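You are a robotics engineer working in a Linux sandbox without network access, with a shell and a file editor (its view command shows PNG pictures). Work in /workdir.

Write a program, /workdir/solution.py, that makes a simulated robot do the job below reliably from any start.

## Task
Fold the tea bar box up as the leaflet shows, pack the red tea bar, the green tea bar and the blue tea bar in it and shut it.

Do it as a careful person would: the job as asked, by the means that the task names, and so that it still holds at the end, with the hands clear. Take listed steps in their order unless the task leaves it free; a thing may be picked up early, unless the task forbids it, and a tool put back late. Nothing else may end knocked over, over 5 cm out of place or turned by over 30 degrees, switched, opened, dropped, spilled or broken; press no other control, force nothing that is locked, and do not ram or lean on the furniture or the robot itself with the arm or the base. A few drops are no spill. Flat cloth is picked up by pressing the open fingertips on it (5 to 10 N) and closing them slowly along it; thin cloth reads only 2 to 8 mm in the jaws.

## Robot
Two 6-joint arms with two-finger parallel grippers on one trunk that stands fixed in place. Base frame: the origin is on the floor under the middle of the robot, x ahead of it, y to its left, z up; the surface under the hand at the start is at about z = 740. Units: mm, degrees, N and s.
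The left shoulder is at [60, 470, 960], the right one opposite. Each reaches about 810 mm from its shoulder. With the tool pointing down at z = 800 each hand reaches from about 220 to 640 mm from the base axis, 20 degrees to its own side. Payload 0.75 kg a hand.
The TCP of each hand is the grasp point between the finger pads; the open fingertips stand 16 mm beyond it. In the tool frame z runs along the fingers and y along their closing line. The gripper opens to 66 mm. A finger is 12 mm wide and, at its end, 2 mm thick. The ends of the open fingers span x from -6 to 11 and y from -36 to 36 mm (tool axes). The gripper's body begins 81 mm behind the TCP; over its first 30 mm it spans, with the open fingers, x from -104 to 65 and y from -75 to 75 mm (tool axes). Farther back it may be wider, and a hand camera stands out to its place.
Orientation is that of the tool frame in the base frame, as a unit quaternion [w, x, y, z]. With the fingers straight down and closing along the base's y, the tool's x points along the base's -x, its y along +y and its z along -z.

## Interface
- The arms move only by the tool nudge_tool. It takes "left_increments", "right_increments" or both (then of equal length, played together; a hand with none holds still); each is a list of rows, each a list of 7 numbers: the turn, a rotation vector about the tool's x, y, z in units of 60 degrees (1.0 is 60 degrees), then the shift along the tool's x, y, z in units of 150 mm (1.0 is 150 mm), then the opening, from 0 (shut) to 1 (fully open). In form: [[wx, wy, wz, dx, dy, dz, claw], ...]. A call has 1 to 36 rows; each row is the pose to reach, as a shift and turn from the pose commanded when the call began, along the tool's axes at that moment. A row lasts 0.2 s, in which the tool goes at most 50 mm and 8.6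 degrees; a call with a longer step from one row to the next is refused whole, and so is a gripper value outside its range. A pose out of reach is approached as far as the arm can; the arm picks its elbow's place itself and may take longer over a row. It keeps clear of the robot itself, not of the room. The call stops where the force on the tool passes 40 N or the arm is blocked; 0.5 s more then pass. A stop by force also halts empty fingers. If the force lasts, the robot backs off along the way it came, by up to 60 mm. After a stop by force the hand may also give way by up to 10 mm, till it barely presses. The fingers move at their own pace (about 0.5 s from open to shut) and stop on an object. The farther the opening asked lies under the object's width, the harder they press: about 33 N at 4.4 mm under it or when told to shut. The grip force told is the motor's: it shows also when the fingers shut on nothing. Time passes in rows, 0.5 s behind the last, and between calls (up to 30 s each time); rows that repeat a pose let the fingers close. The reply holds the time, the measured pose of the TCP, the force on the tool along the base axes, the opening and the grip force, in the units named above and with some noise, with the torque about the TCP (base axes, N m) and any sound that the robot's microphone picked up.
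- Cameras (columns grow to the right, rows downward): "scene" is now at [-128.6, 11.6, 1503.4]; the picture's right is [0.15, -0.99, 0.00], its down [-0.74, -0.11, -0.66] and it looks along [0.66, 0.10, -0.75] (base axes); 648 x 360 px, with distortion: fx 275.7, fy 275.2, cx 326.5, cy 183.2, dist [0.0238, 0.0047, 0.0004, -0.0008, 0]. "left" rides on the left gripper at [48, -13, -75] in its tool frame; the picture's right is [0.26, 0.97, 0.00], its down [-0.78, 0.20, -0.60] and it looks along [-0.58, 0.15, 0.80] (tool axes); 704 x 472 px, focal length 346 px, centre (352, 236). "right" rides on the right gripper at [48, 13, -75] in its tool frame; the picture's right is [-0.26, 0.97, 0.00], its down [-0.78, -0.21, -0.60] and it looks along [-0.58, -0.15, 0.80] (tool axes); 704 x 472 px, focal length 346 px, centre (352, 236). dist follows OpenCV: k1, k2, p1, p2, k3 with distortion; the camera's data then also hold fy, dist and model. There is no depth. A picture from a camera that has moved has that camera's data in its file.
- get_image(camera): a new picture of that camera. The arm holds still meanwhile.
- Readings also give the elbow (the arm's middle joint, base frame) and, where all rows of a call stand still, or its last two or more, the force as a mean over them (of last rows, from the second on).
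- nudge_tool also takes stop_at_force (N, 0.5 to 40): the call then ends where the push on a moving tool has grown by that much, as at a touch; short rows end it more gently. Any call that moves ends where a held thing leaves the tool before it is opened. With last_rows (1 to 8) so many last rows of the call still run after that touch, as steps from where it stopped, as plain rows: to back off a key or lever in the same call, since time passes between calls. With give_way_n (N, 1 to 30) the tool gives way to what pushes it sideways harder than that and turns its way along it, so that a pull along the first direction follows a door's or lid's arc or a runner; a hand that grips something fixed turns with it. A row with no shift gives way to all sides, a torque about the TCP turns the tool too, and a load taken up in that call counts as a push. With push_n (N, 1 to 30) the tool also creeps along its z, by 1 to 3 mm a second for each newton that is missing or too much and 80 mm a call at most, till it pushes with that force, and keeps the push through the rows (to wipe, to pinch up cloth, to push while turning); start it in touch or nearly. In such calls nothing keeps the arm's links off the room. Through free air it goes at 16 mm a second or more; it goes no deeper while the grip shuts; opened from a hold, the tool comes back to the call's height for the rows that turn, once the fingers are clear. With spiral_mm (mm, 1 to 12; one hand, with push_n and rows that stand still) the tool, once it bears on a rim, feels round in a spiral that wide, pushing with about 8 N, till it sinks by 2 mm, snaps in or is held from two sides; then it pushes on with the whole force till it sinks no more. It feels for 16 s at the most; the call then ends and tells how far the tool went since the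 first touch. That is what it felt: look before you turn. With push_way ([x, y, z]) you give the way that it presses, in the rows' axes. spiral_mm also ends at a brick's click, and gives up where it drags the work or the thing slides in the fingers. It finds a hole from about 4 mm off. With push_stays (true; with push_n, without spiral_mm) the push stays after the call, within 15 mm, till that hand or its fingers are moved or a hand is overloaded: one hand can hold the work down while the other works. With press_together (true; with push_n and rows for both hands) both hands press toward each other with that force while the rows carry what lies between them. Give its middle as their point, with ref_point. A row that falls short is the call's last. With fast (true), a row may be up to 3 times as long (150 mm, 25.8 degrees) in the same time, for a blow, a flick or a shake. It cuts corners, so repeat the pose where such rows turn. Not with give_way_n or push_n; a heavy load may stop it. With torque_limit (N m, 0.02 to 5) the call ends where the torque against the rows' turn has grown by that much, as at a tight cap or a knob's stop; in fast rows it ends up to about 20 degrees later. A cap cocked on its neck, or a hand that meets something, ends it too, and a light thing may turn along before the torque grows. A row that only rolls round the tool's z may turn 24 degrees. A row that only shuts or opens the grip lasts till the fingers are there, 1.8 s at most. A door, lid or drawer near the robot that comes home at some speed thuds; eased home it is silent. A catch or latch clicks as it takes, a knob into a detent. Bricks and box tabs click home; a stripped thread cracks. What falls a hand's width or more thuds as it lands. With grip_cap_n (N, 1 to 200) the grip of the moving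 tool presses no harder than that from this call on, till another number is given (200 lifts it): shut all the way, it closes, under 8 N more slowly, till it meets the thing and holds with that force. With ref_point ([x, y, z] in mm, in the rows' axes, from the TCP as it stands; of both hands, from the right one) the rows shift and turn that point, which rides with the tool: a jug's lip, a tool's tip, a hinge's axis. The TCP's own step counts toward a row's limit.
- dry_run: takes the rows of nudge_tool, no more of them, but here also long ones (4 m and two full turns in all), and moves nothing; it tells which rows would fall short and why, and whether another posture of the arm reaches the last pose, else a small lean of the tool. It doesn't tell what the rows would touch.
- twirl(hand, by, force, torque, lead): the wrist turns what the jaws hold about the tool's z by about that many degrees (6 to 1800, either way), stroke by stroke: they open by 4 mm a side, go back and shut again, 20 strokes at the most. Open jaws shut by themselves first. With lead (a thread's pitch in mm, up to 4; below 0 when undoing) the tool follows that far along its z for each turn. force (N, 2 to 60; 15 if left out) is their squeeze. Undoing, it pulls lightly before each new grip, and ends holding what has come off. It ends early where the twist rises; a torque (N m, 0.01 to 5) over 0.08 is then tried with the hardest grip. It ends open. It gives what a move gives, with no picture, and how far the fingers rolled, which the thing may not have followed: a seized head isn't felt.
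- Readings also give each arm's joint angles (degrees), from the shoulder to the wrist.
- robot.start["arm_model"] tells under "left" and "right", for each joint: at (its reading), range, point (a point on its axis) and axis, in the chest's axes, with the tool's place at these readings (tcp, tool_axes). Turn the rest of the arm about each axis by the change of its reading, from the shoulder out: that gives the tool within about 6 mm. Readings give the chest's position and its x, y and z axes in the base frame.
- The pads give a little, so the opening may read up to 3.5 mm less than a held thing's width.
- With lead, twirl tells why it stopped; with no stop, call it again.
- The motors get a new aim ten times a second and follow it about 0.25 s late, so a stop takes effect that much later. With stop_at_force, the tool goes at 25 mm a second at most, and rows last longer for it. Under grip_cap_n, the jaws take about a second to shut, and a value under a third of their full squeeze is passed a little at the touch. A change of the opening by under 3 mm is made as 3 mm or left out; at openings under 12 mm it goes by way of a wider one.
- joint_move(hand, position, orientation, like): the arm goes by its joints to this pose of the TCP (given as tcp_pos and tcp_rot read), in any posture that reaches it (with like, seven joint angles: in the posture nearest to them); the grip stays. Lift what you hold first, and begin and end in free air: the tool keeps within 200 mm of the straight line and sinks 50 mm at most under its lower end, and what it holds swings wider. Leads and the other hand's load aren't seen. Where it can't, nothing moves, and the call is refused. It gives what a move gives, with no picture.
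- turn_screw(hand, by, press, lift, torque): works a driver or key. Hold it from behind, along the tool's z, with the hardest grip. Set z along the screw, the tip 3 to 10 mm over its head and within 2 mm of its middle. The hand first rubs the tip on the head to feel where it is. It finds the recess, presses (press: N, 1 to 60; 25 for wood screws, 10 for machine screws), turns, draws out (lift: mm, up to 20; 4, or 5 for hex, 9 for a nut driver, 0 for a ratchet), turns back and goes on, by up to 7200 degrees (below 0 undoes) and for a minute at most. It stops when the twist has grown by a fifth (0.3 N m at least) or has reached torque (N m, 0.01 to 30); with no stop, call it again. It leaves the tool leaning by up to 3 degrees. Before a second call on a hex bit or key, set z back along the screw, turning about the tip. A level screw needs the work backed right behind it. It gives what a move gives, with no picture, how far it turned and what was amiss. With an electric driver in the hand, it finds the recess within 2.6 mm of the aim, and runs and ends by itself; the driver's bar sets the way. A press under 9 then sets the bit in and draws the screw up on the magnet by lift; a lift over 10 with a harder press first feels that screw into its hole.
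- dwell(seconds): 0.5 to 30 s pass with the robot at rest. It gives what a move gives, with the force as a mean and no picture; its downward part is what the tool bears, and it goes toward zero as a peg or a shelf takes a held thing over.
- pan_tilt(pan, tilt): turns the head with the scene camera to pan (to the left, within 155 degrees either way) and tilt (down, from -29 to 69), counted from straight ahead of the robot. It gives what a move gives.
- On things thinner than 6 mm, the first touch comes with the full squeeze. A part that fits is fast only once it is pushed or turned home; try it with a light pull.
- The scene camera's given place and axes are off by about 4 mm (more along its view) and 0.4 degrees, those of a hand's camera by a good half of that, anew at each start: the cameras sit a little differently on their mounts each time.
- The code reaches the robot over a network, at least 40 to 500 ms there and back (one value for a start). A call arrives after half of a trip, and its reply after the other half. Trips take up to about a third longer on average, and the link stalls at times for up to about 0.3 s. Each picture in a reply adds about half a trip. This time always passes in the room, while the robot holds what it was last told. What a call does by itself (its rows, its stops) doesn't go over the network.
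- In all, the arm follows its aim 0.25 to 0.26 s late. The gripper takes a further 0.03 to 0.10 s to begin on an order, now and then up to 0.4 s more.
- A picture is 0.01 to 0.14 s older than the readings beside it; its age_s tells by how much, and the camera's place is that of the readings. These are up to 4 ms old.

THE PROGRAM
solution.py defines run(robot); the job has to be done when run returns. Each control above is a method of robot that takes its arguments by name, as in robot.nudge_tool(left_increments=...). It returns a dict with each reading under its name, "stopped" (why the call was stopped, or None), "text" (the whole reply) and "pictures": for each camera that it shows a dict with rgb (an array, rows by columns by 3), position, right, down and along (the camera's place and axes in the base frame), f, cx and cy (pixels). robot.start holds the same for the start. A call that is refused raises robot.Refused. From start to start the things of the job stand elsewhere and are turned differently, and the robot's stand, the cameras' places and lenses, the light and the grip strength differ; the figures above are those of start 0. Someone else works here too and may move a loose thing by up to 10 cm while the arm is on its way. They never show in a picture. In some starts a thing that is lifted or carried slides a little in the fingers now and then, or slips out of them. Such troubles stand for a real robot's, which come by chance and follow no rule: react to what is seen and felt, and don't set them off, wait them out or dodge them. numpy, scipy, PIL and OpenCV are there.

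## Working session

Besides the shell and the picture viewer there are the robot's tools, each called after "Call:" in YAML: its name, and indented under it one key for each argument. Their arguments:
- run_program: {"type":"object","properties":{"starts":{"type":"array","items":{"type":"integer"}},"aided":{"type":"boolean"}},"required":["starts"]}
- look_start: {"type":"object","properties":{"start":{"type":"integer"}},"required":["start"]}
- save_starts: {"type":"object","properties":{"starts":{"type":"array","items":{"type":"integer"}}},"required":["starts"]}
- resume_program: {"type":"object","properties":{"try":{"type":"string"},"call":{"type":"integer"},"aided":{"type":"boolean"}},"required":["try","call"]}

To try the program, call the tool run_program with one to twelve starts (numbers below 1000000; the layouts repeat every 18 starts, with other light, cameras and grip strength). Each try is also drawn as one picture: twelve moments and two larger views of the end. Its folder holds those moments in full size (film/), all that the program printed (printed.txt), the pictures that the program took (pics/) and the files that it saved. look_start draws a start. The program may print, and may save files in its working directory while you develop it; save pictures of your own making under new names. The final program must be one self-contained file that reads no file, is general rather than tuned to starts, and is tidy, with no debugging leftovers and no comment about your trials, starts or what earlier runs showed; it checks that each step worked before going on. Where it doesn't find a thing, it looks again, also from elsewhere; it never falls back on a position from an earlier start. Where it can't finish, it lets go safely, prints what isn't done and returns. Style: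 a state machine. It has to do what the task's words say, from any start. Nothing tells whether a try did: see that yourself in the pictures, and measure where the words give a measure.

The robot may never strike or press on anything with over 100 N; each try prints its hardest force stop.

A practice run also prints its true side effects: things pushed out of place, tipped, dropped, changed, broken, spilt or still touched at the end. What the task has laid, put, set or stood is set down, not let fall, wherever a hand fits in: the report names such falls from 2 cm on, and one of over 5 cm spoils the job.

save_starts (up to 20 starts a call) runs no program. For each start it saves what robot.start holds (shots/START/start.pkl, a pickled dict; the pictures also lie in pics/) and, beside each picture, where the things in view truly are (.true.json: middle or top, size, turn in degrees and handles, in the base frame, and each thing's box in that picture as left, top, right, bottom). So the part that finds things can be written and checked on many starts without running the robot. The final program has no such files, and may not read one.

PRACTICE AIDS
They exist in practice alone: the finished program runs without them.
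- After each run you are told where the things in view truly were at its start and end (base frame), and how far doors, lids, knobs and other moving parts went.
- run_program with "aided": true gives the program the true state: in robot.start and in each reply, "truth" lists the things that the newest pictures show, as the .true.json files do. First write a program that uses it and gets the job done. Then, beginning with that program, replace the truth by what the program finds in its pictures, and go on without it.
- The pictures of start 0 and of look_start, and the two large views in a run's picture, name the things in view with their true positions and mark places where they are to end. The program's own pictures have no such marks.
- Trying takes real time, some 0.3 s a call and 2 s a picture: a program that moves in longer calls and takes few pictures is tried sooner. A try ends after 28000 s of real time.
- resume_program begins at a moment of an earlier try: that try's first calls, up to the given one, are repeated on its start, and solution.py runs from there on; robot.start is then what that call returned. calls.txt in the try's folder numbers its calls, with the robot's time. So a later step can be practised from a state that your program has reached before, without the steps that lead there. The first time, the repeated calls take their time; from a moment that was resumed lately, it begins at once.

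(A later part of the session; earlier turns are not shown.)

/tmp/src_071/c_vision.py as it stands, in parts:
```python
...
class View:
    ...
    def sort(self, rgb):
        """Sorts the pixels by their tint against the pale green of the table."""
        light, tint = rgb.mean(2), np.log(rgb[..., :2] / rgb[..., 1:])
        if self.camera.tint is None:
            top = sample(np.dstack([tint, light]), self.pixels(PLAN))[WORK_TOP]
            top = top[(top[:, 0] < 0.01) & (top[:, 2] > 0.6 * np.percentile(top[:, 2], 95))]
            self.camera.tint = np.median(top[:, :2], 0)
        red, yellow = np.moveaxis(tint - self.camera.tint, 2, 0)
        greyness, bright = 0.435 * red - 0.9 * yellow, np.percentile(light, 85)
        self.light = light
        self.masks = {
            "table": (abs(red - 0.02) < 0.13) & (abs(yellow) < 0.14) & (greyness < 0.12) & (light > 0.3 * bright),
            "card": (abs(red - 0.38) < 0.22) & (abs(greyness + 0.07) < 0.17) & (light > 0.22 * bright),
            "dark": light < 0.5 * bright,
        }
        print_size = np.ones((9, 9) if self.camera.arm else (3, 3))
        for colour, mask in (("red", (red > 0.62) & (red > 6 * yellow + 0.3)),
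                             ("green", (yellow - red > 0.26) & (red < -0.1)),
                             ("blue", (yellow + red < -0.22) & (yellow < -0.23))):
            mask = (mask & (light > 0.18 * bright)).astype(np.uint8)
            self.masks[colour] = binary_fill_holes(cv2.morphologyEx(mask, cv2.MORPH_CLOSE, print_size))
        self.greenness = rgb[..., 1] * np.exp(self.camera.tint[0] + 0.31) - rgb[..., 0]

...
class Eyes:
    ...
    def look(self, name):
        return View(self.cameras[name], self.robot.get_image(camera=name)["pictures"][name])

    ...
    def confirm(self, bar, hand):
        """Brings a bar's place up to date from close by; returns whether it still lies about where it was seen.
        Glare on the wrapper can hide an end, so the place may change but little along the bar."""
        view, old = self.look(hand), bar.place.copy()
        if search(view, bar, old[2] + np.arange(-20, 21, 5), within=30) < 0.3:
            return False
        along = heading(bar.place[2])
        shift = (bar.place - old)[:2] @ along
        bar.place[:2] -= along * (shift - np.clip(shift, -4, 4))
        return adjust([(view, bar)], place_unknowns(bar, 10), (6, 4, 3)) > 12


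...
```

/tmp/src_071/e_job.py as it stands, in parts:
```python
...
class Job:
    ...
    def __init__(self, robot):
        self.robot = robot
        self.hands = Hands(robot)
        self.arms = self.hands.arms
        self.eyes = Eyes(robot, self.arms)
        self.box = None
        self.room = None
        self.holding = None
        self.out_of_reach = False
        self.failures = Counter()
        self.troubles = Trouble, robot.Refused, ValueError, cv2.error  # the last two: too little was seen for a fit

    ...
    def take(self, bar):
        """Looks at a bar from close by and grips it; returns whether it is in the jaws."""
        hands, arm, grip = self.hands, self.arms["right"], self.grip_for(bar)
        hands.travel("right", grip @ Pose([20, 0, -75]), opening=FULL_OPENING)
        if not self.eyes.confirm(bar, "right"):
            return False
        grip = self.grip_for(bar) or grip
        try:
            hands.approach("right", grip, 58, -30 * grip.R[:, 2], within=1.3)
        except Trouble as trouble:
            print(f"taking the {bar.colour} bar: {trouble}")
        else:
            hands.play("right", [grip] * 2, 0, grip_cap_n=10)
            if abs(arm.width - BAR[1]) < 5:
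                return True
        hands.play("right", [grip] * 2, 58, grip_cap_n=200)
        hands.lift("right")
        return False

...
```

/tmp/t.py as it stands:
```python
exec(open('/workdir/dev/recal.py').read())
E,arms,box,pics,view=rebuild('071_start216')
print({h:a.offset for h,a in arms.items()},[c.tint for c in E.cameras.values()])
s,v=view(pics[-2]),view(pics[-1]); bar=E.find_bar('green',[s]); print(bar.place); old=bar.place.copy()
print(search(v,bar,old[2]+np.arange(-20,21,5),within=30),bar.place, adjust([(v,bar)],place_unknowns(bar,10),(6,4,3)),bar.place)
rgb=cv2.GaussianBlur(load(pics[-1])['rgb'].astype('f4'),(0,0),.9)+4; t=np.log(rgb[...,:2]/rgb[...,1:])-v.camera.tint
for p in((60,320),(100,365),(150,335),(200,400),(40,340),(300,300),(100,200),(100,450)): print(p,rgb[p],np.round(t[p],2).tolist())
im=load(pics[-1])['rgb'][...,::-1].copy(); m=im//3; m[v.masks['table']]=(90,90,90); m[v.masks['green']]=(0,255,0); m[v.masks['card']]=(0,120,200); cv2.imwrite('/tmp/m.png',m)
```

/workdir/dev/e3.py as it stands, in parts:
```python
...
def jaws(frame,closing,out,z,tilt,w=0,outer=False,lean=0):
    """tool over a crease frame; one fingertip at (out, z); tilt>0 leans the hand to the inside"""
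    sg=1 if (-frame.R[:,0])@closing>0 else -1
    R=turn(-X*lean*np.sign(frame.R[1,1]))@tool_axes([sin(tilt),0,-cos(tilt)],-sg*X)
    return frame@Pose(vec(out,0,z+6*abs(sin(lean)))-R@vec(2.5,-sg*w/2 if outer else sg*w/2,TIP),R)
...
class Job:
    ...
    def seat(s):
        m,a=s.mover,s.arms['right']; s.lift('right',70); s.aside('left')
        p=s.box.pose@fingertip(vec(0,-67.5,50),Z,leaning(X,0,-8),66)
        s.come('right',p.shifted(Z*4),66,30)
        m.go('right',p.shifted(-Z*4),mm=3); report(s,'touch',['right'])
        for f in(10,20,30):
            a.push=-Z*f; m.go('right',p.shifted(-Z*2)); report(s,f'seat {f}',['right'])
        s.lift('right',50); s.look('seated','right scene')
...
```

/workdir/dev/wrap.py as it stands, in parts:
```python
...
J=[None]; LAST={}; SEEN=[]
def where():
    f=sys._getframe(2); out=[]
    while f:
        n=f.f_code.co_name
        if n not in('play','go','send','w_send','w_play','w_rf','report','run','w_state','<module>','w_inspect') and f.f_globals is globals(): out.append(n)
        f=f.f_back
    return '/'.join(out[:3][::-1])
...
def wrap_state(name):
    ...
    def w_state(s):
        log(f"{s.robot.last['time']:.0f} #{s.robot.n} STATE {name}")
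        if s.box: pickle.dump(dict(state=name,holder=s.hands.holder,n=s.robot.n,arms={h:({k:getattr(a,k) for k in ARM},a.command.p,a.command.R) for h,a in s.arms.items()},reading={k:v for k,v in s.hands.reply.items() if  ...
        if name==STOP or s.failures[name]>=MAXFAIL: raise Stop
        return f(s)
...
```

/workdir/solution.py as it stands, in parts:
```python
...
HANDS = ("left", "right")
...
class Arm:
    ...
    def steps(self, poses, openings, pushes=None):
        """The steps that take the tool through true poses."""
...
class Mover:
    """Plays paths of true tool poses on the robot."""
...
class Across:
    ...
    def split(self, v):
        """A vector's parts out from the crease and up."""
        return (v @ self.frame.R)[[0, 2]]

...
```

View /tmp/m.png

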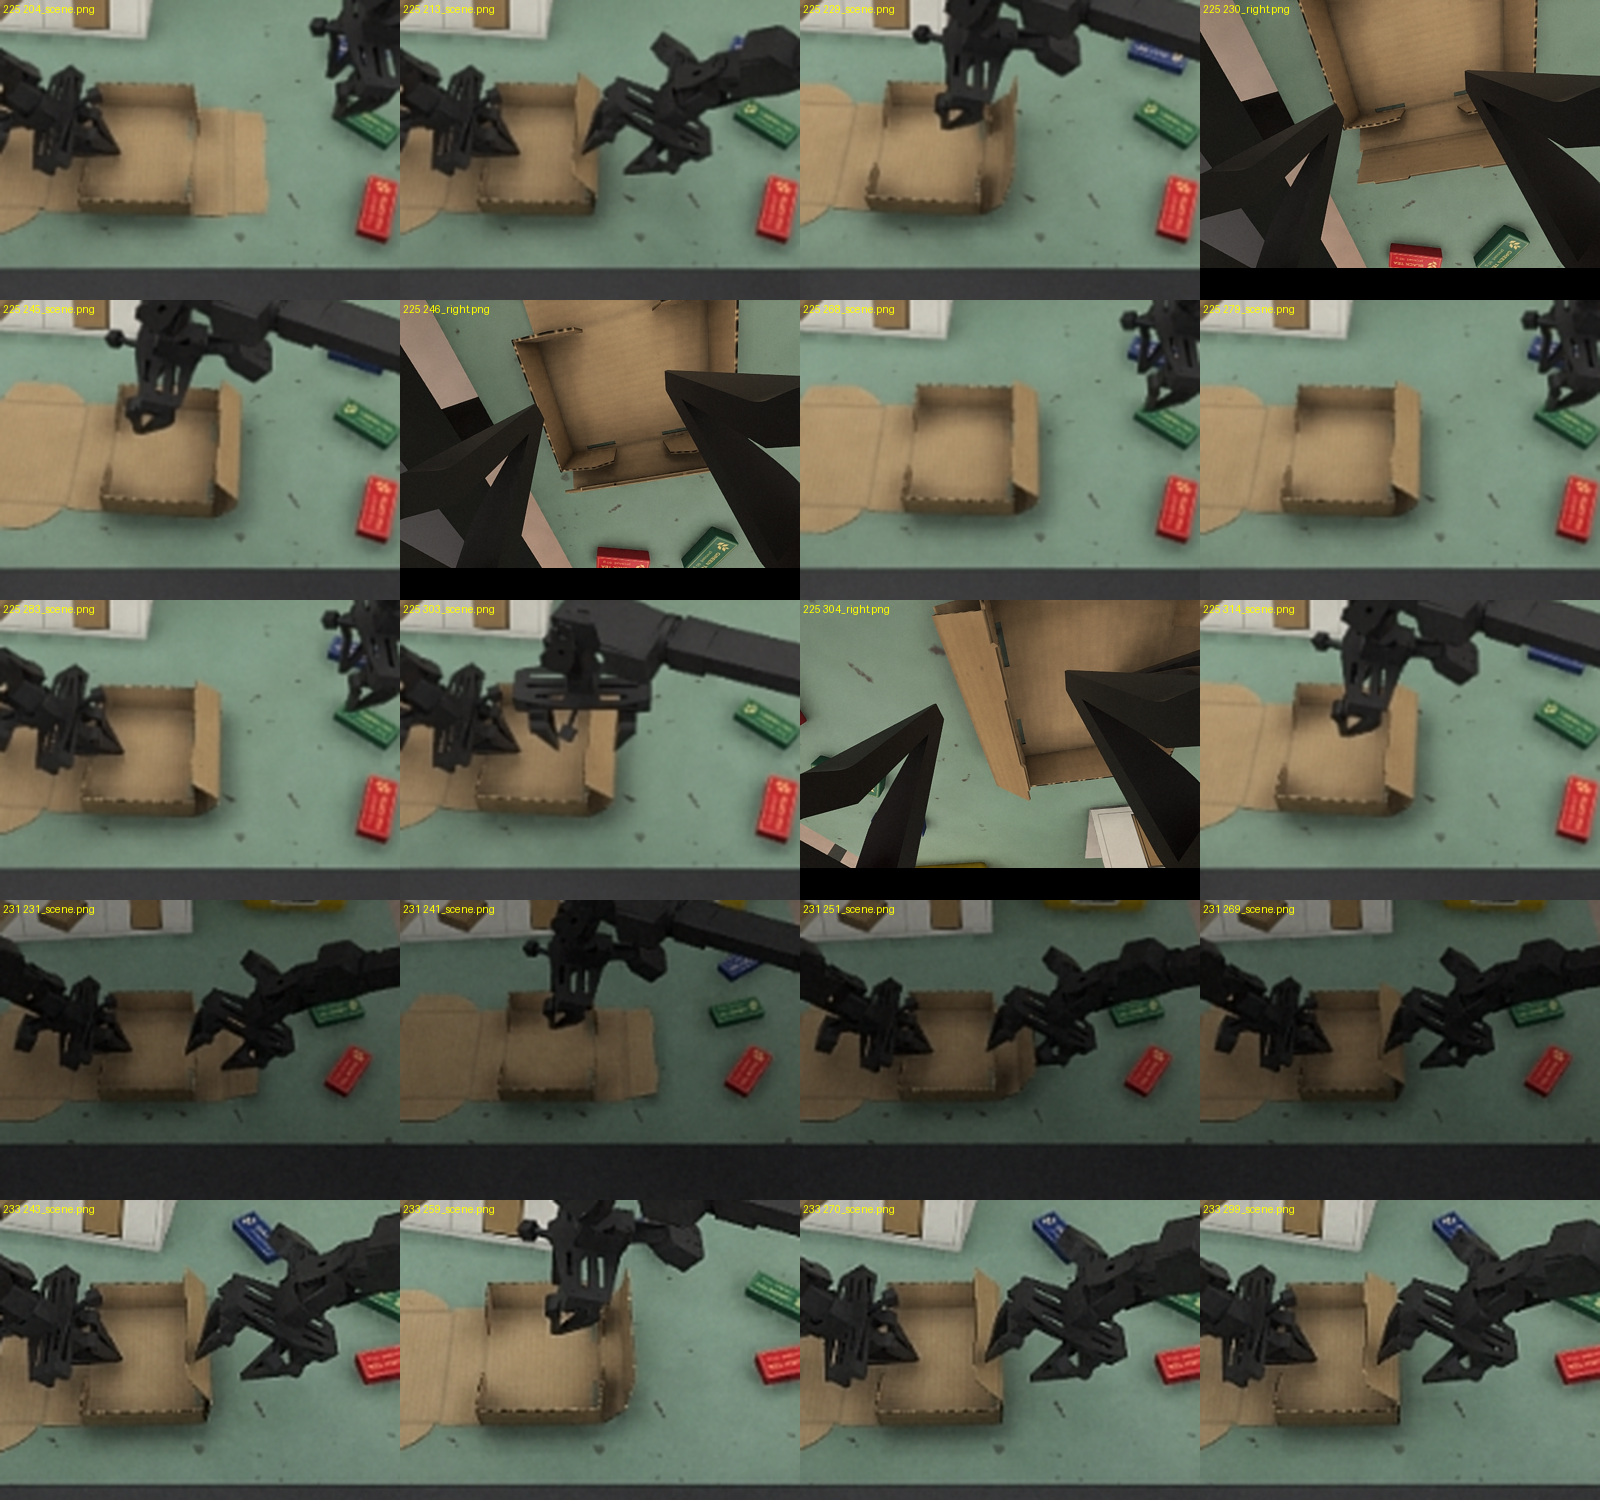

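```bash
cd /workdir; python3 - <<'E'
def sub(f,a,b):
    s=open(f).read(); assert s.count(a)==1,(f,a,s.count(a)); open(f,'w').write(s.replace(a,b))
C,E='src/c_vision.py','src/e_job.py'
sub(C,'''("green", (yellow - red > 0.26) & (red < -0.1)),''','''("green", (yellow - red > (0.19 if self.camera.arm else 0.26)) & (red < -0.1)),''')
sub(C,'''within=30) < 0.3:
            return False''','''within=30) < 0.3:
            bar.place[:] = old
            return False''')
sub(E,'''        self.out_of_reach = False
        self.failures''','''        self.out_of_reach = False
        self.doubted = None
        self.failures''')
sub(E,'''        """Looks at a bar from close by and grips it; returns whether it is in the jaws."""''','''        """Looks at a bar from close by and grips it; returns whether it is in the jaws. If that look leaves doubt, the
        bar is gripped only once the scene camera has seen it in the same place again."""''')
sub(E,'''        if not self.eyes.confirm(bar, "right"):
            return False
''','''        lay_still = self.doubted and np.linalg.norm(self.doubted.place[:2] - bar.place[:2]) < 8
        if not (self.eyes.confirm(bar, "right") or lay_still):
            self.doubted = bar
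            return False
''')
E
python3 /tmp/t.py | head -3
cat > /tmp/extra.py <<'E'
PROBES=[]
def probe(tag,hands):
    job=J[0]
    for h in hands:
        v=job.eyes.look(h) if 0 else None
        pic=job.robot.get_image(camera=h)['pictures'][h]; a=job.arms[h]; c=job.eyes.cameras[h]
        PROBES.append(dict(tag=tag,hand=h,n=job.robot.n,offset=a.offset.copy(),q=a.q.copy(),aim=a.aim.copy(),opening=a.opening,force=a.force,mount=c.mount.copy(),tint=c.tint,seat=(c.seat.p,c.seat.R),box=(job.box.place.copy(),dict(job.box.angles)),truth=job.hands.reply.get('truth'),given=[np.array(pic[k]) for k in('position','right','down','along')]))
    pickle.dump(PROBES,open('probes.pkl','wb'))
_send2=Mover.send; CNT=Counter()
def w_play(self,steps,**o):
    w=where(); r=_send2(self,steps,**o); CNT[w.split('/')[-1]]+=1; k=CNT[w.split('/')[-1]]
    if w.endswith('bend') and len(next(iter(steps.values())))>=8 and k<=5: probe(f'bend{k}',['right'])
    if w.endswith('raise_front') and len(next(iter(steps.values())))>8: probe('sweep',['right'])
    if w.endswith('together') and len(steps['left'])>4: probe(f'together{len(steps["left"])}',HANDS)
    return r
Mover.send=w_play
_settle=Mover.settle
def w_rf(self,hand,within):
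    w=where(); _settle(self,hand,within)
    if w.endswith('tuck_lid'): probe('ready',HANDS)
Mover.settle=w_rf
E
sed -i "s/'box','troubles')/'box','troubles','doubted')/" dev/wrap.py; EXTRA=/tmp/extra.py dev/mk.sh; awk 'length>120{print FILENAME": "FNR}' src/*.py; grep -n "def where" -A7 solution.py; python3 dev/fake2.py all 1 | head -3
```

```text
{'left': array([ 0.7,  0. ,  0.1, -2.5,  0.3,  0.5]), 'right': array([ 1.6,  0.7, -0.6, -2.9, -1. , -1.2])} [array([-0.2,  0.2], dtype=float32), array([-0.2,  0.1], dtype=float32), array([-0.2,  0.2], dtype=float32)]
[ 414.8 -240.1  168.6]
0.22631505131721497 [ 415.9 -238.2  169.1] 28 [ 415.9 -238.2  169.1]
1830:def where():
1831-    f=sys._getframe(2); out=[]
1832-    while f:
1833-        n=f.f_code.co_name
1834-        if n not in('play','go','send','w_send','w_play','w_rf','report','run','w_state','<module>','w_inspect') and f.f_globals is globals(): out.append(n)
1835-        f=f.f_back
1836-    return '/'.join(out[:3][::-1])
1837-def changes(r):
== 1 The box is folded, packed and shut.
 room 588.0 [231, 1733] red1[ 267. -215. -123.]>[ 292. -244. -123.] blue1[ 485. -170.  144.]>[ 404. -244.  144.] (gap 18) card2[388. 113.  14.]>[382.  66.   0.] card1[382.  66.   0.]>[382. -50.   0.]
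     front_wall/roll_front/follow {'hands': 14, 'box': 3}
```

```bash
cd /workdir; ls; wc -l src/*.py; head -c 1500 /tmp/extra.py; tail -5 solution.py
```

```text
__pycache__
dev
pics
runs
shots
solution.py
src
start0
  362 src/a_motion.py
  171 src/b_things.py
  349 src/c_vision.py
  204 src/d_hands.py
  713 src/e_job.py
 1799 total
PROBES=[]
def probe(tag,hands):
    job=J[0]
    for h in hands:
        v=job.eyes.look(h) if 0 else None
        pic=job.robot.get_image(camera=h)['pictures'][h]; a=job.arms[h]; c=job.eyes.cameras[h]
        PROBES.append(dict(tag=tag,hand=h,n=job.robot.n,offset=a.offset.copy(),q=a.q.copy(),aim=a.aim.copy(),opening=a.opening,force=a.force,mount=c.mount.copy(),tint=c.tint,seat=(c.seat.p,c.seat.R),box=(job.box.place.copy(),dict(job.box.angles)),truth=job.hands.reply.get('truth'),given=[np.array(pic[k]) for k in('position','right','down','along')]))
    pickle.dump(PROBES,open('probes.pkl','wb'))
_send2=Mover.send; CNT=Counter()
def w_play(self,steps,**o):
    w=where(); r=_send2(self,steps,**o); CNT[w.split('/')[-1]]+=1; k=CNT[w.split('/')[-1]]
    if w.endswith('bend') and len(next(iter(steps.values())))>=8 and k<=5: probe(f'bend{k}',['right'])
    if w.endswith('raise_front') and len(next(iter(steps.values())))>8: probe('sweep',['right'])
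    if w.endswith('together') and len(steps['left'])>4: probe(f'together{len(steps["left"])}',HANDS)
    return r
Mover.send=w_play
_settle=Mover.settle
def w_rf(self,hand,within):
    w=where(); _settle(self,hand,within)
    if w.endswith('tuck_lid'): probe('ready',HANDS)
Mover.settle=w_rf
_settle=Mover.settle
def w_rf(self,hand,within):
    w=where(); _settle(self,hand,within)
    if w.endswith('tuck_lid'): probe('ready',HANDS)
Mover.settle=w_rf
```

```bash
cd /workdir; cat src/e_job.py
```

```text
# ------------------------------------------------------------------ the job

CLOSING = {"left": -X, "right": X}
PARKED = {"left": Pose([280, 400, 980], leaning(-X)), "right": Pose([290, -350, 970], leaning(X))}
SURVEY_VIEWS = {"left": [(X, 330, 330, 190), (Y, 280, 200, 170), (-X, 300, 150, 170)],
                "right": [(-X, 330, -170, 190), (Y, 300, -50, 170), (X, 330, 0, 170)]}
CLOSE_VIEWS = {"left": [(Y, -60, 230, 90, 30), (-X, 0, 150, 90, 25), (-X, 70, 50, 80, 12), (-X, -70, 30, 80, 0)],
               "right": [(Y, -60, -120, 80, -25), (X, -40, -30, 80, -25), (X, 60, -50, 80, -25), (X, -25, 48, 80, -29)]}
FRONT, BACK, LID = ("front wall", "wall top", "inner wall"), ("back wall", "lid"), ("back wall", "lid", "flap")
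FRONT_SHAPES = [(wall, rest / 2, rest / 2) for wall in (0, 20, 40, 55, 70, 88) for rest in range(0, 181, 20)]
LID_SHAPES = (30, 0, 52), (42, 6, 52), (51, 51, 48), (80, 62, 52), (87, 80, 80), (88, 94, 86)  # from open to shut
SLOTS = {"red": -50.0, "green": 50.0, "blue": 0.0}
WALL_Y, LID_Y = 66.0, -50.0  # where the box is put for the work on its walls and on its lid


def angle_path(keys, step):
    """Sets of angles from the first given one through those that lie beyond it, evenly spaced by their sum."""
    keys = np.array([keys[0]] + [key for key in keys[1:] if sum(key) > sum(keys[0])], float)
    sums = keys.sum(1)
    return [vec(*(np.interp(total, sums, column) for column in keys.T))
            for total in np.linspace(sums[0], sums[-1], int((sums[-1] - sums[0]) / step) + 2)]


class Job:
    """The state machine. A state's method does its step, checks it and names the next state, or raises Trouble."""

    def __init__(self, robot):
        self.robot = robot
        self.hands = Hands(robot)
        self.arms = self.hands.arms
        self.eyes = Eyes(robot, self.arms)
        self.box = None
        self.room = None
        self.holding = None
        self.out_of_reach = False
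        self.doubted = None
        self.failures = Counter()
        self.troubles = Trouble, robot.Refused, ValueError, cv2.error  # the last two: too little was seen for a fit

    def run(self, state="survey"):
        while state != "done":
            try:
                state = getattr(self, state)()
            except self.troubles as trouble:
                print(f"{state}: {trouble}")
                self.out_of_reach = isinstance(trouble, OutOfReach)
                self.failures[state] += 1
                self.let_go()
                if self.failures[state] > 5:
                    print(f"Not done: {state} and what follows.")
                    return
        print("The box is folded, packed and shut.")

    # ---- states

    def survey(self):
        """Finds the blank and the room on the table, and calibrates the arms on it."""
        for hand in HANDS:
            self.hands.jump(hand, PARKED[hand])
        self.robot.pan_tilt(pan=0, tilt=HEAD_TILT)
        self.box, scene = self.eyes.find_blank()
        views = [scene]
        for hand in HANDS:
            for closing, x, y, height in SURVEY_VIEWS[hand]:
                self.hands.travel(hand, Pose([x, y, TABLE_Z + height], leaning(closing)), opening=FULL_OPENING)
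                views.append(self.eyes.look(hand))
            self.park(hand)
        self.eyes.calibrate(self.box, views)
        self.hands.clutter = clutter_in(scene)
        ahead = (self.hands.clutter > 0) & (abs(PLAN[..., 1] - 160) < 220)
        self.room = max(PLAN[ahead][:, 0].min(initial=700), 490)
        return "clear_table"

    def clear_table(self):
        """Slides the bars out of the place where the box is folded."""
        limit = max(535, (self.box.pose @ vec(131.5, -126, 0))[0] + 25)
        for _ in range(8):
            self.park("right")
            view = self.eyes.look("scene")
            bars = [self.find_bar(colour, view) for colour in SLOTS]
            bars = [bar for bar in bars if bar.corners[:, 1].max() > CLEAR_Y and bar.corners[:, 0].min() < limit]
            if not bars:
                return "place_blank"
            self.slide_bar(view, *bars)
        raise Trouble("bars still lie in the way")

    def place_blank(self):
        """Slides the blank to where both hands reach all of it, and calibrates the arms there."""
        self.eyes.inspect(self.box)
        self.place_for("far side")
        views = []
        for hand in HANDS:
            for closing, x, y, height, lean in CLOSE_VIEWS[hand]:
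                self.hands.travel(hand, self.box.pose @ Pose([x, y, height], leaning(closing, 0, lean)),
                                  opening=FULL_OPENING)
                views.append(self.eyes.look(hand))
            self.aside(hand)
        self.eyes.calibrate(self.box, views + [self.eyes.look("scene")])
        return "sides"

    def sides(self):
        for name, x in (("far side", -16), ("near side", 16)):
            if self.box.angles[name] < 79:
                self.hold_for(name, "right", (x, -18), lean=32, opening=64, force=26)
                self.fold_up(name, 34, -X, 45, 158, lean=12)
                ears = [name.replace("side", ear) for ear in ("front ear", "back ear")]
                self.check_fold({name: 86, ears[0]: -30, ears[1]: -30}, 79, "left")
        return "front_ears"

    def front_ears(self):
        for name in ("near front ear", "far front ear"):
            if self.box.angles[name] < 68:
                self.hold_for(name, "left", (0, 100), lean=25, opening=60, force=24)
                self.fold_ear("right", name, 152, 44)
                self.check_fold({name: 83}, 68, "right")
        return "back_ears"

    def back_ears(self):
        for name in ("far back ear", "near back ear"):
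            if self.box.angles[name] < 80:
                self.hold_for(name, "right", (0, -104), lean=8, opening=60, force=24)
                self.fold_ear("left", name, 172, 40)
                self.check_fold({name: 93}, 80, "left")
        return "front_wall"

    def front_wall(self):
        """Raises the front wall, rolls it over the ears and clicks its tabs into the base."""
        if self.failures["front_wall"]:
            self.hands.travel("right", self.box.pose @ Pose([-20, -20, 150], leaning(X, 0, -15)), opening=FULL_OPENING)
            self.eyes.inspect(self.box, FRONT, ["right"], FRONT_SHAPES)
            self.aside("right")
        self.hold_for("front wall", "left", (0, 30), lean=38, opening=0, force=24)
        across = Across(self.box.crease("front wall", -47), Y)
        if self.box.angles["front wall"] < 78 or self.folded(FRONT) < 230:
            self.roll_front(across)
        else:
            self.hands.approach("right", across((CARD / 2 - 17, 8), 2, 24), 24, 80 * Z)
        self.seat_front(across)
        self.check_fold(dict(zip(FRONT, (90, 80, 100))), 78, "right", 1)
        if not self.hands.clicks:
            raise Trouble("the tabs have not clicked home")
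        self.box.angles.update({"near side": 89, "far side": 89, "near front ear": 90, "far front ear": 90})
        return "wings"

    def wings(self):
        for name in ("near wing", "far wing"):
            if self.box.angles[name] < 82:
                self.hold_for(name, "right", (0, 144), lean=28, opening=64, force=27)
                self.fold_up(name, 25, -X, 37, 174, lean=14, limit=18)
                self.check_fold({name: 92}, 82, "left")
        return "flap"

    def flap(self):
        """Creases the flap only so far that it will spring against the front wall and keep the lid shut."""
        self.hold_for("flap", "right", (0, 144), lean=28, opening=64, force=27)
        self.fold_up("flap", 0, Y, 37, 108 + 6 * self.failures["flap"], tilts=(-5, -20))
        self.check_fold({"flap": 51}, 42, "left")
        return "back_wall"

    def back_wall(self):
        self.hold_for("back wall", "right", (0, -22), lean=12, opening=30, force=26)
        self.eyes.inspect(self.box, BACK)
        if self.folded(BACK) < 11:
            self.lift_lid()
            self.box.angles.update(zip(BACK, (15, 3)))
            self.eyes.inspect(self.box, BACK)
            if self.folded(BACK) < 11:
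                raise Trouble("the lid has not come off the table")
        self.raise_back()
        self.check_fold(dict(zip(BACK, (41, 15))), 30)
        return "pack"

    def pack(self):
        self.release()
        self.park("left")
        for _ in range(16):
            self.park("right")
            view = self.eyes.inspect(self.box)[0]
            bars = [self.find_bar(colour, view) for colour in SLOTS]
            bar, *others = [bar for bar in bars if not self.is_packed(bar)] or [None]
            if bar is None:
                return "shut"
            if self.grip_for(bar) is None or any(bar.is_hemmed_by(other) for other in others):
                self.slide_bar(view, bar)
            elif self.take(bar):
                self.put_in(bar)
        raise Trouble("not all bars are in the box")

    def shut(self):
        if self.lid_angle() < 160:
            self.tuck_lid()
        else:
            self.hands.approach("left", *self.on_lid(89, self.folded(BACK) - 95), 50 * Z + 30 * Y)
        self.press_lid()
        for hand in HANDS:
            self.aside(hand)
        self.hands.wait(4)
        self.box.angles.update(zip(LID, LID_SHAPES[-1]))
        if self.lid_angle() < 174:
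            raise Trouble("the lid has not stayed shut")
        return "done"

    # ---- getting ready for a step

    def park(self, hand):
        if np.linalg.norm(self.arms[hand].target.p - PARKED[hand].p) > 20:
            self.hands.travel(hand, PARKED[hand], opening=FULL_OPENING)

    def aside(self, hand):
        pose = Pose([0, 290, 170], leaning(-X, 0, 10)) if hand == "left" else Pose([0, -240, 150], leaning(X, 0, -10))
        pose = self.box.pose @ pose
        if self.hands.awkwardness(hand, pose) == np.inf:
            self.park(hand)
        elif np.linalg.norm(self.arms[hand].target.p - pose.p) > 100:
            self.hands.travel(hand, pose)

    def release(self):
        """Lifts the hand that holds the box down."""
        if self.holding:
            self.hands.lift(self.holding[0], 85)
        self.holding = None

    def let_go(self):
        """Gets both hands free and out of the way."""
        holder, self.hands.holder, self.holding = self.hands.holder, None, None
        try:
            if self.hands.carrying:
                self.hands.set_down("right")
            for hand in sorted(HANDS, key=lambda name: name == holder):
                arm = self.arms[hand]
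                arm.push, arm.strain = np.zeros(3), np.zeros(6)
                self.hands.play(hand, [arm.pose] * 2, min(arm.width + 8, FULL_OPENING), grip_cap_n=200)
                self.hands.lift(hand, 110)
            for hand in HANDS:
                self.park(hand)
        except self.troubles as trouble:
            print(f"While letting go: {trouble}")

    def room_for(self, name):
        """The box's least and greatest x, and its y, for the work on a panel between the platform and the leaflet."""
        if name == "near wing":
            return 354 + 183 * max(sin(self.box.place[2]), 0), min(388, self.room - 134), LID_Y
        if name in ("far wing", "flap", "back wall"):
            return 354, min(388, self.room - 134), LID_Y
        if "far" in name:
            return 330, min(388, self.room - 148), WALL_Y
        return 379 if "near" in name else 365, min(396, self.room - 120), WALL_Y

    def place_for(self, name):
        """Slides the box to where the hands have room for a panel."""
        for _ in range(5):
            (x, y, yaw), (low, high, level) = self.box.place, self.room_for(name)
            if low <= x <= max(high, low + 12) and np.hypot((y - level) / 12, yaw / 4.7) < 1 and not self.out_of_reach:
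                return
            self.out_of_reach = False
            self.slide_box(vec(np.clip(382, low + 6, max(low + 6, high - 6)), level, 0))
            self.eyes.inspect(self.box)
        raise Trouble("the box does not slide to its place")

    def slide_box(self, goal):
        """Turning the box takes both hands; one is enough to shift it, or to bring it within reach of both."""
        def path(hand, *spots):
            return self.hands.drag_path(hand, self.box, [vec(x, y, CARD) for x, y in spots], goal, 60)

        self.release()
        flat, yaw = self.box.angles["front wall"] < 20, self.box.place[2]
        if abs(yaw) > 6:  # turned, the blank's corners reach farther toward the leaflet
            goal[0] = min(goal[0], self.room - 12 - (Box.shape.points @ turn(Z * yaw)[0]).max())
        paths = {"left": path("left", (0, 183), (45, 160)), "right": path("right", (0, -95 if flat else -15))}
        if abs(yaw) < 3 or None in paths.values():
            goal[2] = yaw
            paths = {"left": path("left", (0, 40), (50, 40)) if flat else path("left", (0, 5))}
        for hand in HANDS:
            self.aside(hand)
        self.hands.drag(paths, 60, 14 if len(paths) == 1 else 11)
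        self.box.place[:] = goal
        for hand in paths:
            self.aside(hand)

    def hold_for(self, name, hand, spot, lean, opening, force):
        """Places the box for the work on a panel and holds it down with one hand."""
        self.place_for(name)
        if self.holding != (hand, spot):
            self.release()
            self.aside(HANDS[hand == "left"])
            touch = fingertip(vec(*spot, CARD), Z, leaning(CLOSING[hand], 0, self.arms[hand].side * lean), opening)
            self.holding, place = (hand, spot), self.box.place.copy()
            self.hands.press(hand, self.box.pose @ touch, force, opening, 80)
            self.hands.holder = hand
            self.eyes.inspect(self.box)
            if np.linalg.norm(self.box.place - place) > 10:
                raise Trouble("the box has moved")

    def folded(self, names):
        return sum(self.box.angles[name] for name in names)

    def lid_angle(self):
        """Looks how far the lid has swung; at 180 degrees it is shut."""
        self.eyes.inspect(self.box, LID, shapes=angle_path(LID_SHAPES, 7))
        return self.folded(BACK)

    def check_fold(self, expected, least, hand=None, count=3):
        """Looks at a fold and those that go with it; an overfolded panel is given time to spring back."""
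        name, angle = next(iter(expected.items()))
        for _ in range(3):
            self.box.angles.update(expected)
            self.eyes.inspect(self.box, list(expected)[:count], [hand] if hand else [])
            if self.box.angles[name] < angle + 20:
                break
            self.hands.wait(4)
        else:
            self.box.angles.update(expected)
        if self.box.angles[name] < least:
            raise Trouble(f"the {name} stands at {self.box.angles[name]:.0f} degrees only")

    def detour(self, pose):
        """A way for the left hand to a pose that keeps it clear of the right hand."""
        now = self.arms["left"].target
        if np.linalg.norm(now.p - pose.p) < 100 or now.p[2] > TABLE_Z + 160:
< truncated lines 322-444 >
...n=4)
        hands.go("right", behind(first, -14).shifted(15 * Z), behind(first, -8), mm=12, opening=0)
        path = angle_path([first, (92, max(first[1], 0) + 7, max(first[2], 0) + 4)], 9)
        hands.play("right", [behind(first, 0)] + [behind(a, np.interp(a.sum(), [40, 80], [5, 2])) for a in path],
                   [0] + [np.interp(a.sum(), [85, 110], [0, 66]) for a in path])
        box.angles.update(zip(FRONT, path[-1]))
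        self.eyes.inspect(box, FRONT, shapes=[(wall, *path[-1][1:]) for wall in (0, 20, 40, 60, 75, 88)])
        if self.folded(FRONT) < 85:
            raise Trouble("the front wall has slipped off the finger")
        return path[-1]

    def roll_front(self, across):
        """Stands the front wall up and, with the jaws astride it, bends its inner part over the ears and down."""
        hands, box, arm = self.hands, self.box, self.arms["right"]

        def astride(wall, top, inner, reach, tilt, gap, force):
            point = box.profile(FRONT, (wall, top, inner), -123.4 - reach, -1)
            opening = min(FULL_OPENING, (CARD / 2 + gap - point[0]) / cos(tilt))
            return across(point, tilt, opening), opening, -force * Z

        def bend(count, *goal):
            poses, openings, pushes = zip(*(astride(*key) for key in np.linspace(now, goal, count + 1)))
            hands.play("right", poses[1:] + poses[-1:], openings, pushes[1:] + pushes[-1:])
            now[:] = goal

        if self.folded(FRONT[1:]) < 60:
            now = [*self.raise_front(across), 26, -38, 30, 0]
            bend(5, 92, 42, 24, 31, -38, 24, 2)
            bend(3, 91, 48, 28, 33, -42, 0, 2)
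        else:
            now = [90, 48, 28, 33, -42, 0, 2]
            behind = [across((out, up), -38, FULL_OPENING, True) for out, up in ((44, 18), (20, 20), (CARD / 2, 24))]
            hands.approach("right", behind[0], FULL_OPENING, 50 * Z + 45 * across.out, within=4)
            hands.go("right", *behind[1:], mm=7)
            hands.go("right", astride(*now)[0], mm=5, opening=astride(*now)[1])
        # Pressed close to its upper crease, the inner wall bends the narrow wall top over before it gives way itself.
        tries = min(self.failures["front_wall"], 2)
        bend(7, 90, 45, 25, 7 - 2 * tries, -53, 0, 0)
        bend(6, 90, 88, 30, 7 - 2 * tries, -53, 0, 20 + 4 * tries)
        bend(8, 90, 90, 42, 37, -5, 0, 3)
        arm.push = np.zeros(3)
        deep = (38, 18), (37, 13), (34, 9), (32, 6)
        hands.follow("right", [across((CARD / 2 - opening, height), 2, opening) for opening, height in deep],
                     [opening for opening, _ in deep], chunk=2, within=1.5, limit=16)

    def seat_front(self, across):
        """Squeezes the inner wall against the front wall and draws it down till its tabs click into the base."""
        hands, arm = self.hands, self.arms["right"]

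        def pinch(opening, height):
            return across((CARD / 2 - opening, height), 2, opening)

        openings = np.linspace(min(arm.opening, 29), 11, 7)
        hands.play("right", [pinch(opening, 9) for opening in (*openings, 10, 10, 10)],
                   (*openings[:4], 14, 8, 0, 0, 0, 0))
        upright = arm.width < 14
        for grip, height in ((7, 8), (8, 17), (11, 17)):
            if hands.clicks or not upright:
                break
            if height > 9:
                hands.play("right", [pinch(12, z) for z in (3, 3, 10, height, height)], 15, [0 * Z] * 5)
                hands.play("right", [pinch(10, height)] * 2, 0, grip_cap_n=grip)
            pulls = np.linspace((height, 10), (3, 2 * grip + 2), 6)
            hands.play("right", [pinch(10, z) for z, _ in pulls] + [pinch(10, 3)], 0,
                       [-force * Z for _, force in (*pulls, pulls[-1])], grip_cap_n=grip)
        arm.push, (gap, opening) = np.zeros(3), (16, 22) if upright else (34, FULL_OPENING)
        middle = [across((CARD / 2 - gap / 2, z), 2) for z in (5, 5, 5, 10, 30, 60, 90)]
        hands.play("right", middle, opening, grip_cap_n=200)

    def lift_lid(self):
        """Lifts the lid by a wing and eases it back, which leaves room for a finger under it."""
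        hands, box, arm = self.hands, self.box, self.arms["left"]

        def at(angles):
            axes = box.pose.R @ turn(X * (0.9 * angles.sum() - 25)) @ leaning(-X, 14)
            point = box.panel_poses(dict(zip(BACK, angles)))["lid"] @ vec(-78, 190, 17)
            return Pose(point - axes @ vec(PAD_X, 0, TIP), axes)

        first, top = vec(*(box.angles[name] for name in BACK)), (49.6, 12.4)
        hands.approach("left", at(first), 30)
        hands.play("left", [arm.target] * 4, 0, grip_cap_n=10)
        hands.play("left", [at(a) for a in angle_path([first, top], 7)])
        hands.play("left", [at(a) for a in angle_path([(22, max(first[1], 1)), top], 9)[::-1]])
        away = arm.target.shifted(-60 * arm.target.R[:, 2])
        hands.play("left", [arm.target] * 2 + between(arm.target, away, 30, 8), 30, grip_cap_n=200)

    def behind_lid(self, angles, below, squeeze):
        """The pose in which the shut left hand lies against the lid's outside, that far from its free edge."""
        total, tilt = sum(angles), -45
        point = self.box.profile(BACK, angles, 250.7) - below * heading(max(total, 115 + tilt))
        return Across(self.box.crease("back wall"), Y)(point + (2 - squeeze) * heading(max(total - 90, 0)), tilt)

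    def raise_back(self):
        """Pushes the lid up from below, then slides down its outside to stand the back wall against the ears."""
        hands, arm, out = self.hands, self.arms["left"], self.box.pose.R @ Y
        first = [self.box.angles[name] for name in BACK]
        start = self.behind_lid(first, 20, -10)
        hands.approach("left", start.shifted(60 * out + 30 * Z), 0, 80 * Z, within=5)
        hands.go("left", start, mm=20)
        hands.play("left", [self.behind_lid(a, 20, 2) for a in angle_path([first, (54, 41)], 8)])
        below, wall, lid = np.array([(20, 54, 41), (72, 66, 39), (108, 76, 32), (136, 90, 17)]).T
        poses = [self.behind_lid((np.interp(b, below, wall), np.interp(b, below, lid)), b, 1)
                 for b in np.linspace(20, 136, 9)]
        hands.play("left", poses[:5])
        hands.follow("left", poses[5:], 0, chunk=4)
        hands.go("left", *(arm.target.shifted(y * out + z * Z) for y, z in ((30, 8), (110, 60), (170, 160))), mm=20)

    def on_lid(self, wall, lid):
        """The left hand's pose and opening with one fingertip on the lid. Toward the end of the lid's swing the other
        fingertip lies against the back wall."""
        total = wall + lid
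        line = 116.6 + np.interp(total, [95, 125, 145, 182], [102, 56, 55, 62])
        opening = np.interp(total, [100, 140], [0, 64])
        point = self.box.profile(BACK, (wall, lid), line, -1)
        return Across(self.box.crease("back wall"), Y)(point, max(total - 190, -45), opening), opening

    def tuck_lid(self):
        """The left hand swings the lid over and backs the box, while the right one guides the flap in."""
        hands, box, left, right = self.hands, self.box, self.arms["left"], self.arms["right"]
        first, out, lead = [box.angles[name] for name in BACK], box.pose.R @ Y, -3.0

        def front(y, z):
            return box.pose @ fingertip(vec(0, y, z), -Y, leaning(Y, 0, -50))

        def on_flap(lid, flap):
            y, z = box.profile(LID, (89, lid, flap), 249.2 + 24)
            return front(71.6 + y + lead, z)

        def together(rows):
            """A row is the lid's angle, the push on the lid, the right hand's pose and its push on the flap."""
            lids, weights, poses, pushes = zip(*rows)
            hands.send({"left": left.steps(*zip(*(self.on_lid(89, lid) for lid in lids)),
                                           [-w * Z - (1 + 0.5 * p) * out for w, p in zip(weights, pushes)]),
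                        "right": right.steps(poses, [0] * len(poses), [p * out for p in pushes])})

        hands.approach("right", front(-73, 32), 0, 35 * (Z - out))
        start = self.behind_lid(first, 30, -10)
        hands.approach("left", start.shifted(50 * out + 10 * Z), 0, 50 * Z, within=5)
        hands.go("left", start, mm=20)
        keys = first, (80, min(first[1] + 8, 58)), (89, min(first[1] + 30, 62)), (89, 67)
        poses, openings = zip(*(self.on_lid(*angles) for angles in angle_path(keys, 6)))
        hands.play("left", poses + poses[-1:], openings[:1] + openings, [-2 * Z - out] * (len(poses) + 1))
        hands.insist("left", 2, 12)
        hands.go("right", front(-105, 35), front(-105, 95), on_flap(67, 28), free=True)
        hands.settle("right", 2)
        together((lid, 2 + 0.5 * push, on_flap(lid, flap), push)
                 for lid, flap, push in np.linspace((67, 40, -1), (69, 106, 6), 9))
        for _ in range(4):
            short = (left.miss - right.miss) @ out - lead
            if short < 1.2:
                break
            lead += min(short, 5)
            together([(69, 5, on_flap(69, 106), 6)])
        together((lid, 6, on_flap(lid, 106), 6) for lid in (71, 73, 75, 77))
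        together((lid, 9, on_flap(77, 106).shifted(-back * out), push)
                 for lid, back, push in ((79, 0, 6), (81, 1, 6), (83, 3, 3), (84, 8, 0)))
        hands.go("right", front(-100, 58), mm=12)

    def press_lid(self):
        hands, arm = self.hands, self.arms["left"]
        for lid, weight in ((88, 9), (92, 11), (94, 14)):
            if arm.force[2] < 20:
                hands.play("left", *zip(self.on_lid(89, lid)), [-weight * Z])
        arm.push, arm.strain = np.zeros(3), np.zeros(6)
        out = self.box.pose.R @ Y
        hands.go("left", arm.target.shifted(8 * Z), arm.target.shifted(16 * Z + 5 * out), mm=3)
        hands.go("left", arm.target.shifted(60 * (out + Z)))

    # ---- the bars

    def find_bar(self, colour, view):
        """Finds a bar in a view of the scene or, failing that, from elsewhere."""
        def views():
            yield view
            for closing, x, y in ((Y, 280, -200), (-Y, 400, -200), (-X, 380, -150), (X, 380, -50)):
                self.hands.travel("right", Pose([x, y, TABLE_Z + 220], leaning(closing)), opening=FULL_OPENING)
                yield self.eyes.look("right")

        bar = self.eyes.find_bar(colour, views())
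        if bar is None:
            raise Trouble(f"the {colour} bar is not to be seen")
        return bar

    def slide_bar(self, view, *bars):
        """Slides the one of these bars that has the freest way to a place where it can be taken."""
        plans = [free_spot(view, bar, self.arms["right"].points[1]) for bar in bars]
        best = np.argmin([cost for cost, _ in plans])
        spots = [vec(x, 0, BAR[2]) for x in (0, 24, -24)]
        try:
            self.hands.drag({"right": self.hands.drag_path("right", bars[best], spots, plans[best][1], 18)}, 18, 8)
        except Trouble as trouble:
            print(f"sliding the {bars[best].colour} bar: {trouble}")
            self.hands.lift("right")

    def is_packed(self, bar):
        x, y, _ = abs(self.box.pose.inverse() @ bar.pose.p)
        return x < 78 and y < 55

    def grip_for(self, bar):
        """The easiest pose that grips a bar across its middle, or None."""
        depth = 12 if SLOTS[bar.colour] else 9
        grips = []
        for yaw in (0, 180):
            for lean in (0, 12, -12, 24, -24):
                axes = turn(Z * yaw) @ leaning(Y, lean)
                point = Z * (BAR[2] - depth + 0.5 * PAD_HALF_WIDTH * abs(sin(lean)))
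                pose = bar.pose @ Pose(point - axes @ vec(PAD_X, 0, TIP), axes)
                stations = pose, pose.shifted(80 * Z), self.set_down_pose(bar, pose).shifted(56 * Z)
                cost = max(self.hands.awkwardness("right", station) for station in stations)
                grips.append((cost + abs(lean), pose))
        cost, pose = min(grips, key=lambda grip: grip[0])
        return pose if cost < 32 else None

    def take(self, bar):
        """Looks at a bar from close by and grips it; returns whether it is in the jaws. If that look leaves doubt, the
        bar is gripped only once the scene camera has seen it in the same place again."""
        hands, arm, grip = self.hands, self.arms["right"], self.grip_for(bar)
        hands.travel("right", grip @ Pose([20, 0, -75]), opening=FULL_OPENING)
        lay_still = self.doubted and np.linalg.norm(self.doubted.place[:2] - bar.place[:2]) < 8
        if not (self.eyes.confirm(bar, "right") or lay_still):
            self.doubted = bar
            return False
        grip = self.grip_for(bar) or grip
        try:
            hands.approach("right", grip, 58, -30 * grip.R[:, 2], within=1.3)
        except Trouble as trouble:
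            print(f"taking the {bar.colour} bar: {trouble}")
        else:
            hands.play("right", [grip] * 2, 0, grip_cap_n=10)
            if abs(arm.width - BAR[1]) < 5:
                return True
        hands.play("right", [grip] * 2, 58, grip_cap_n=200)
        hands.lift("right")
        return False

    def set_down_pose(self, bar, grip):
        """The pose that holds a bar so gripped just over its place; beside a side, the hand leans away from it."""
        x, held = SLOTS[bar.colour], bar.pose.inverse() @ grip
        lean = -9 * np.sign(x)
        middle = vec(x, 4, CARD + 1 + BAR[1] / 2 * abs(sin(lean)))
        poses = [self.box.pose @ Pose(middle, turn(Y * lean) @ turn(Z * yaw)) @ held for yaw in (90, -90)]
        return max(poses, key=lambda pose: pose.R[:, 1] @ X)

    def put_in(self, bar):
        """Carries the gripped bar low over the table, lifts it over the front wall and sets it down in its place."""
        hands, arm, x = self.hands, self.arms["right"], SLOTS[bar.colour]
        pose = self.set_down_pose(bar, arm.pose)
        above = pose.shifted(self.box.pose.R @ turn(-9 * np.sign(x) * Y) @ (55 * Z))
        gate = pose.shifted(self.box.pose.R @ vec(-x, -160, 0))
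        height = 30 if (self.box.pose.inverse() @ bar.corners)[:, 1].max() < -90 else 58
        lifted = arm.target.shifted(height * Z)
        near, hands.carrying = blend(pose, above, 0.1), True
        held = hands.go("right", lifted, mm=10) \
            and hands.go("right", Pose([*gate.p[:2], lifted.p[2]], lifted.R)) \
            and hands.play("right", hands.route("right", gate.shifted(26 * Z))) \
            and hands.go("right", gate.shifted(56 * Z), above, free=True)
        if held:
            hands.settle("right", 1.5)
            held = hands.play("right", between(above, near, 15, 8) + between(near, pose, 3, 8))
        hands.carrying = False
        hands.play("right", [arm.target] * 2, min(arm.width + 5.5, 50), grip_cap_n=200)
        if held:
            hands.go("right", above)
        else:
            print(f"The {bar.colour} bar has slipped out of the jaws.")
        hands.lift("right", 90)


def run(robot):
    Job(robot).run()
```

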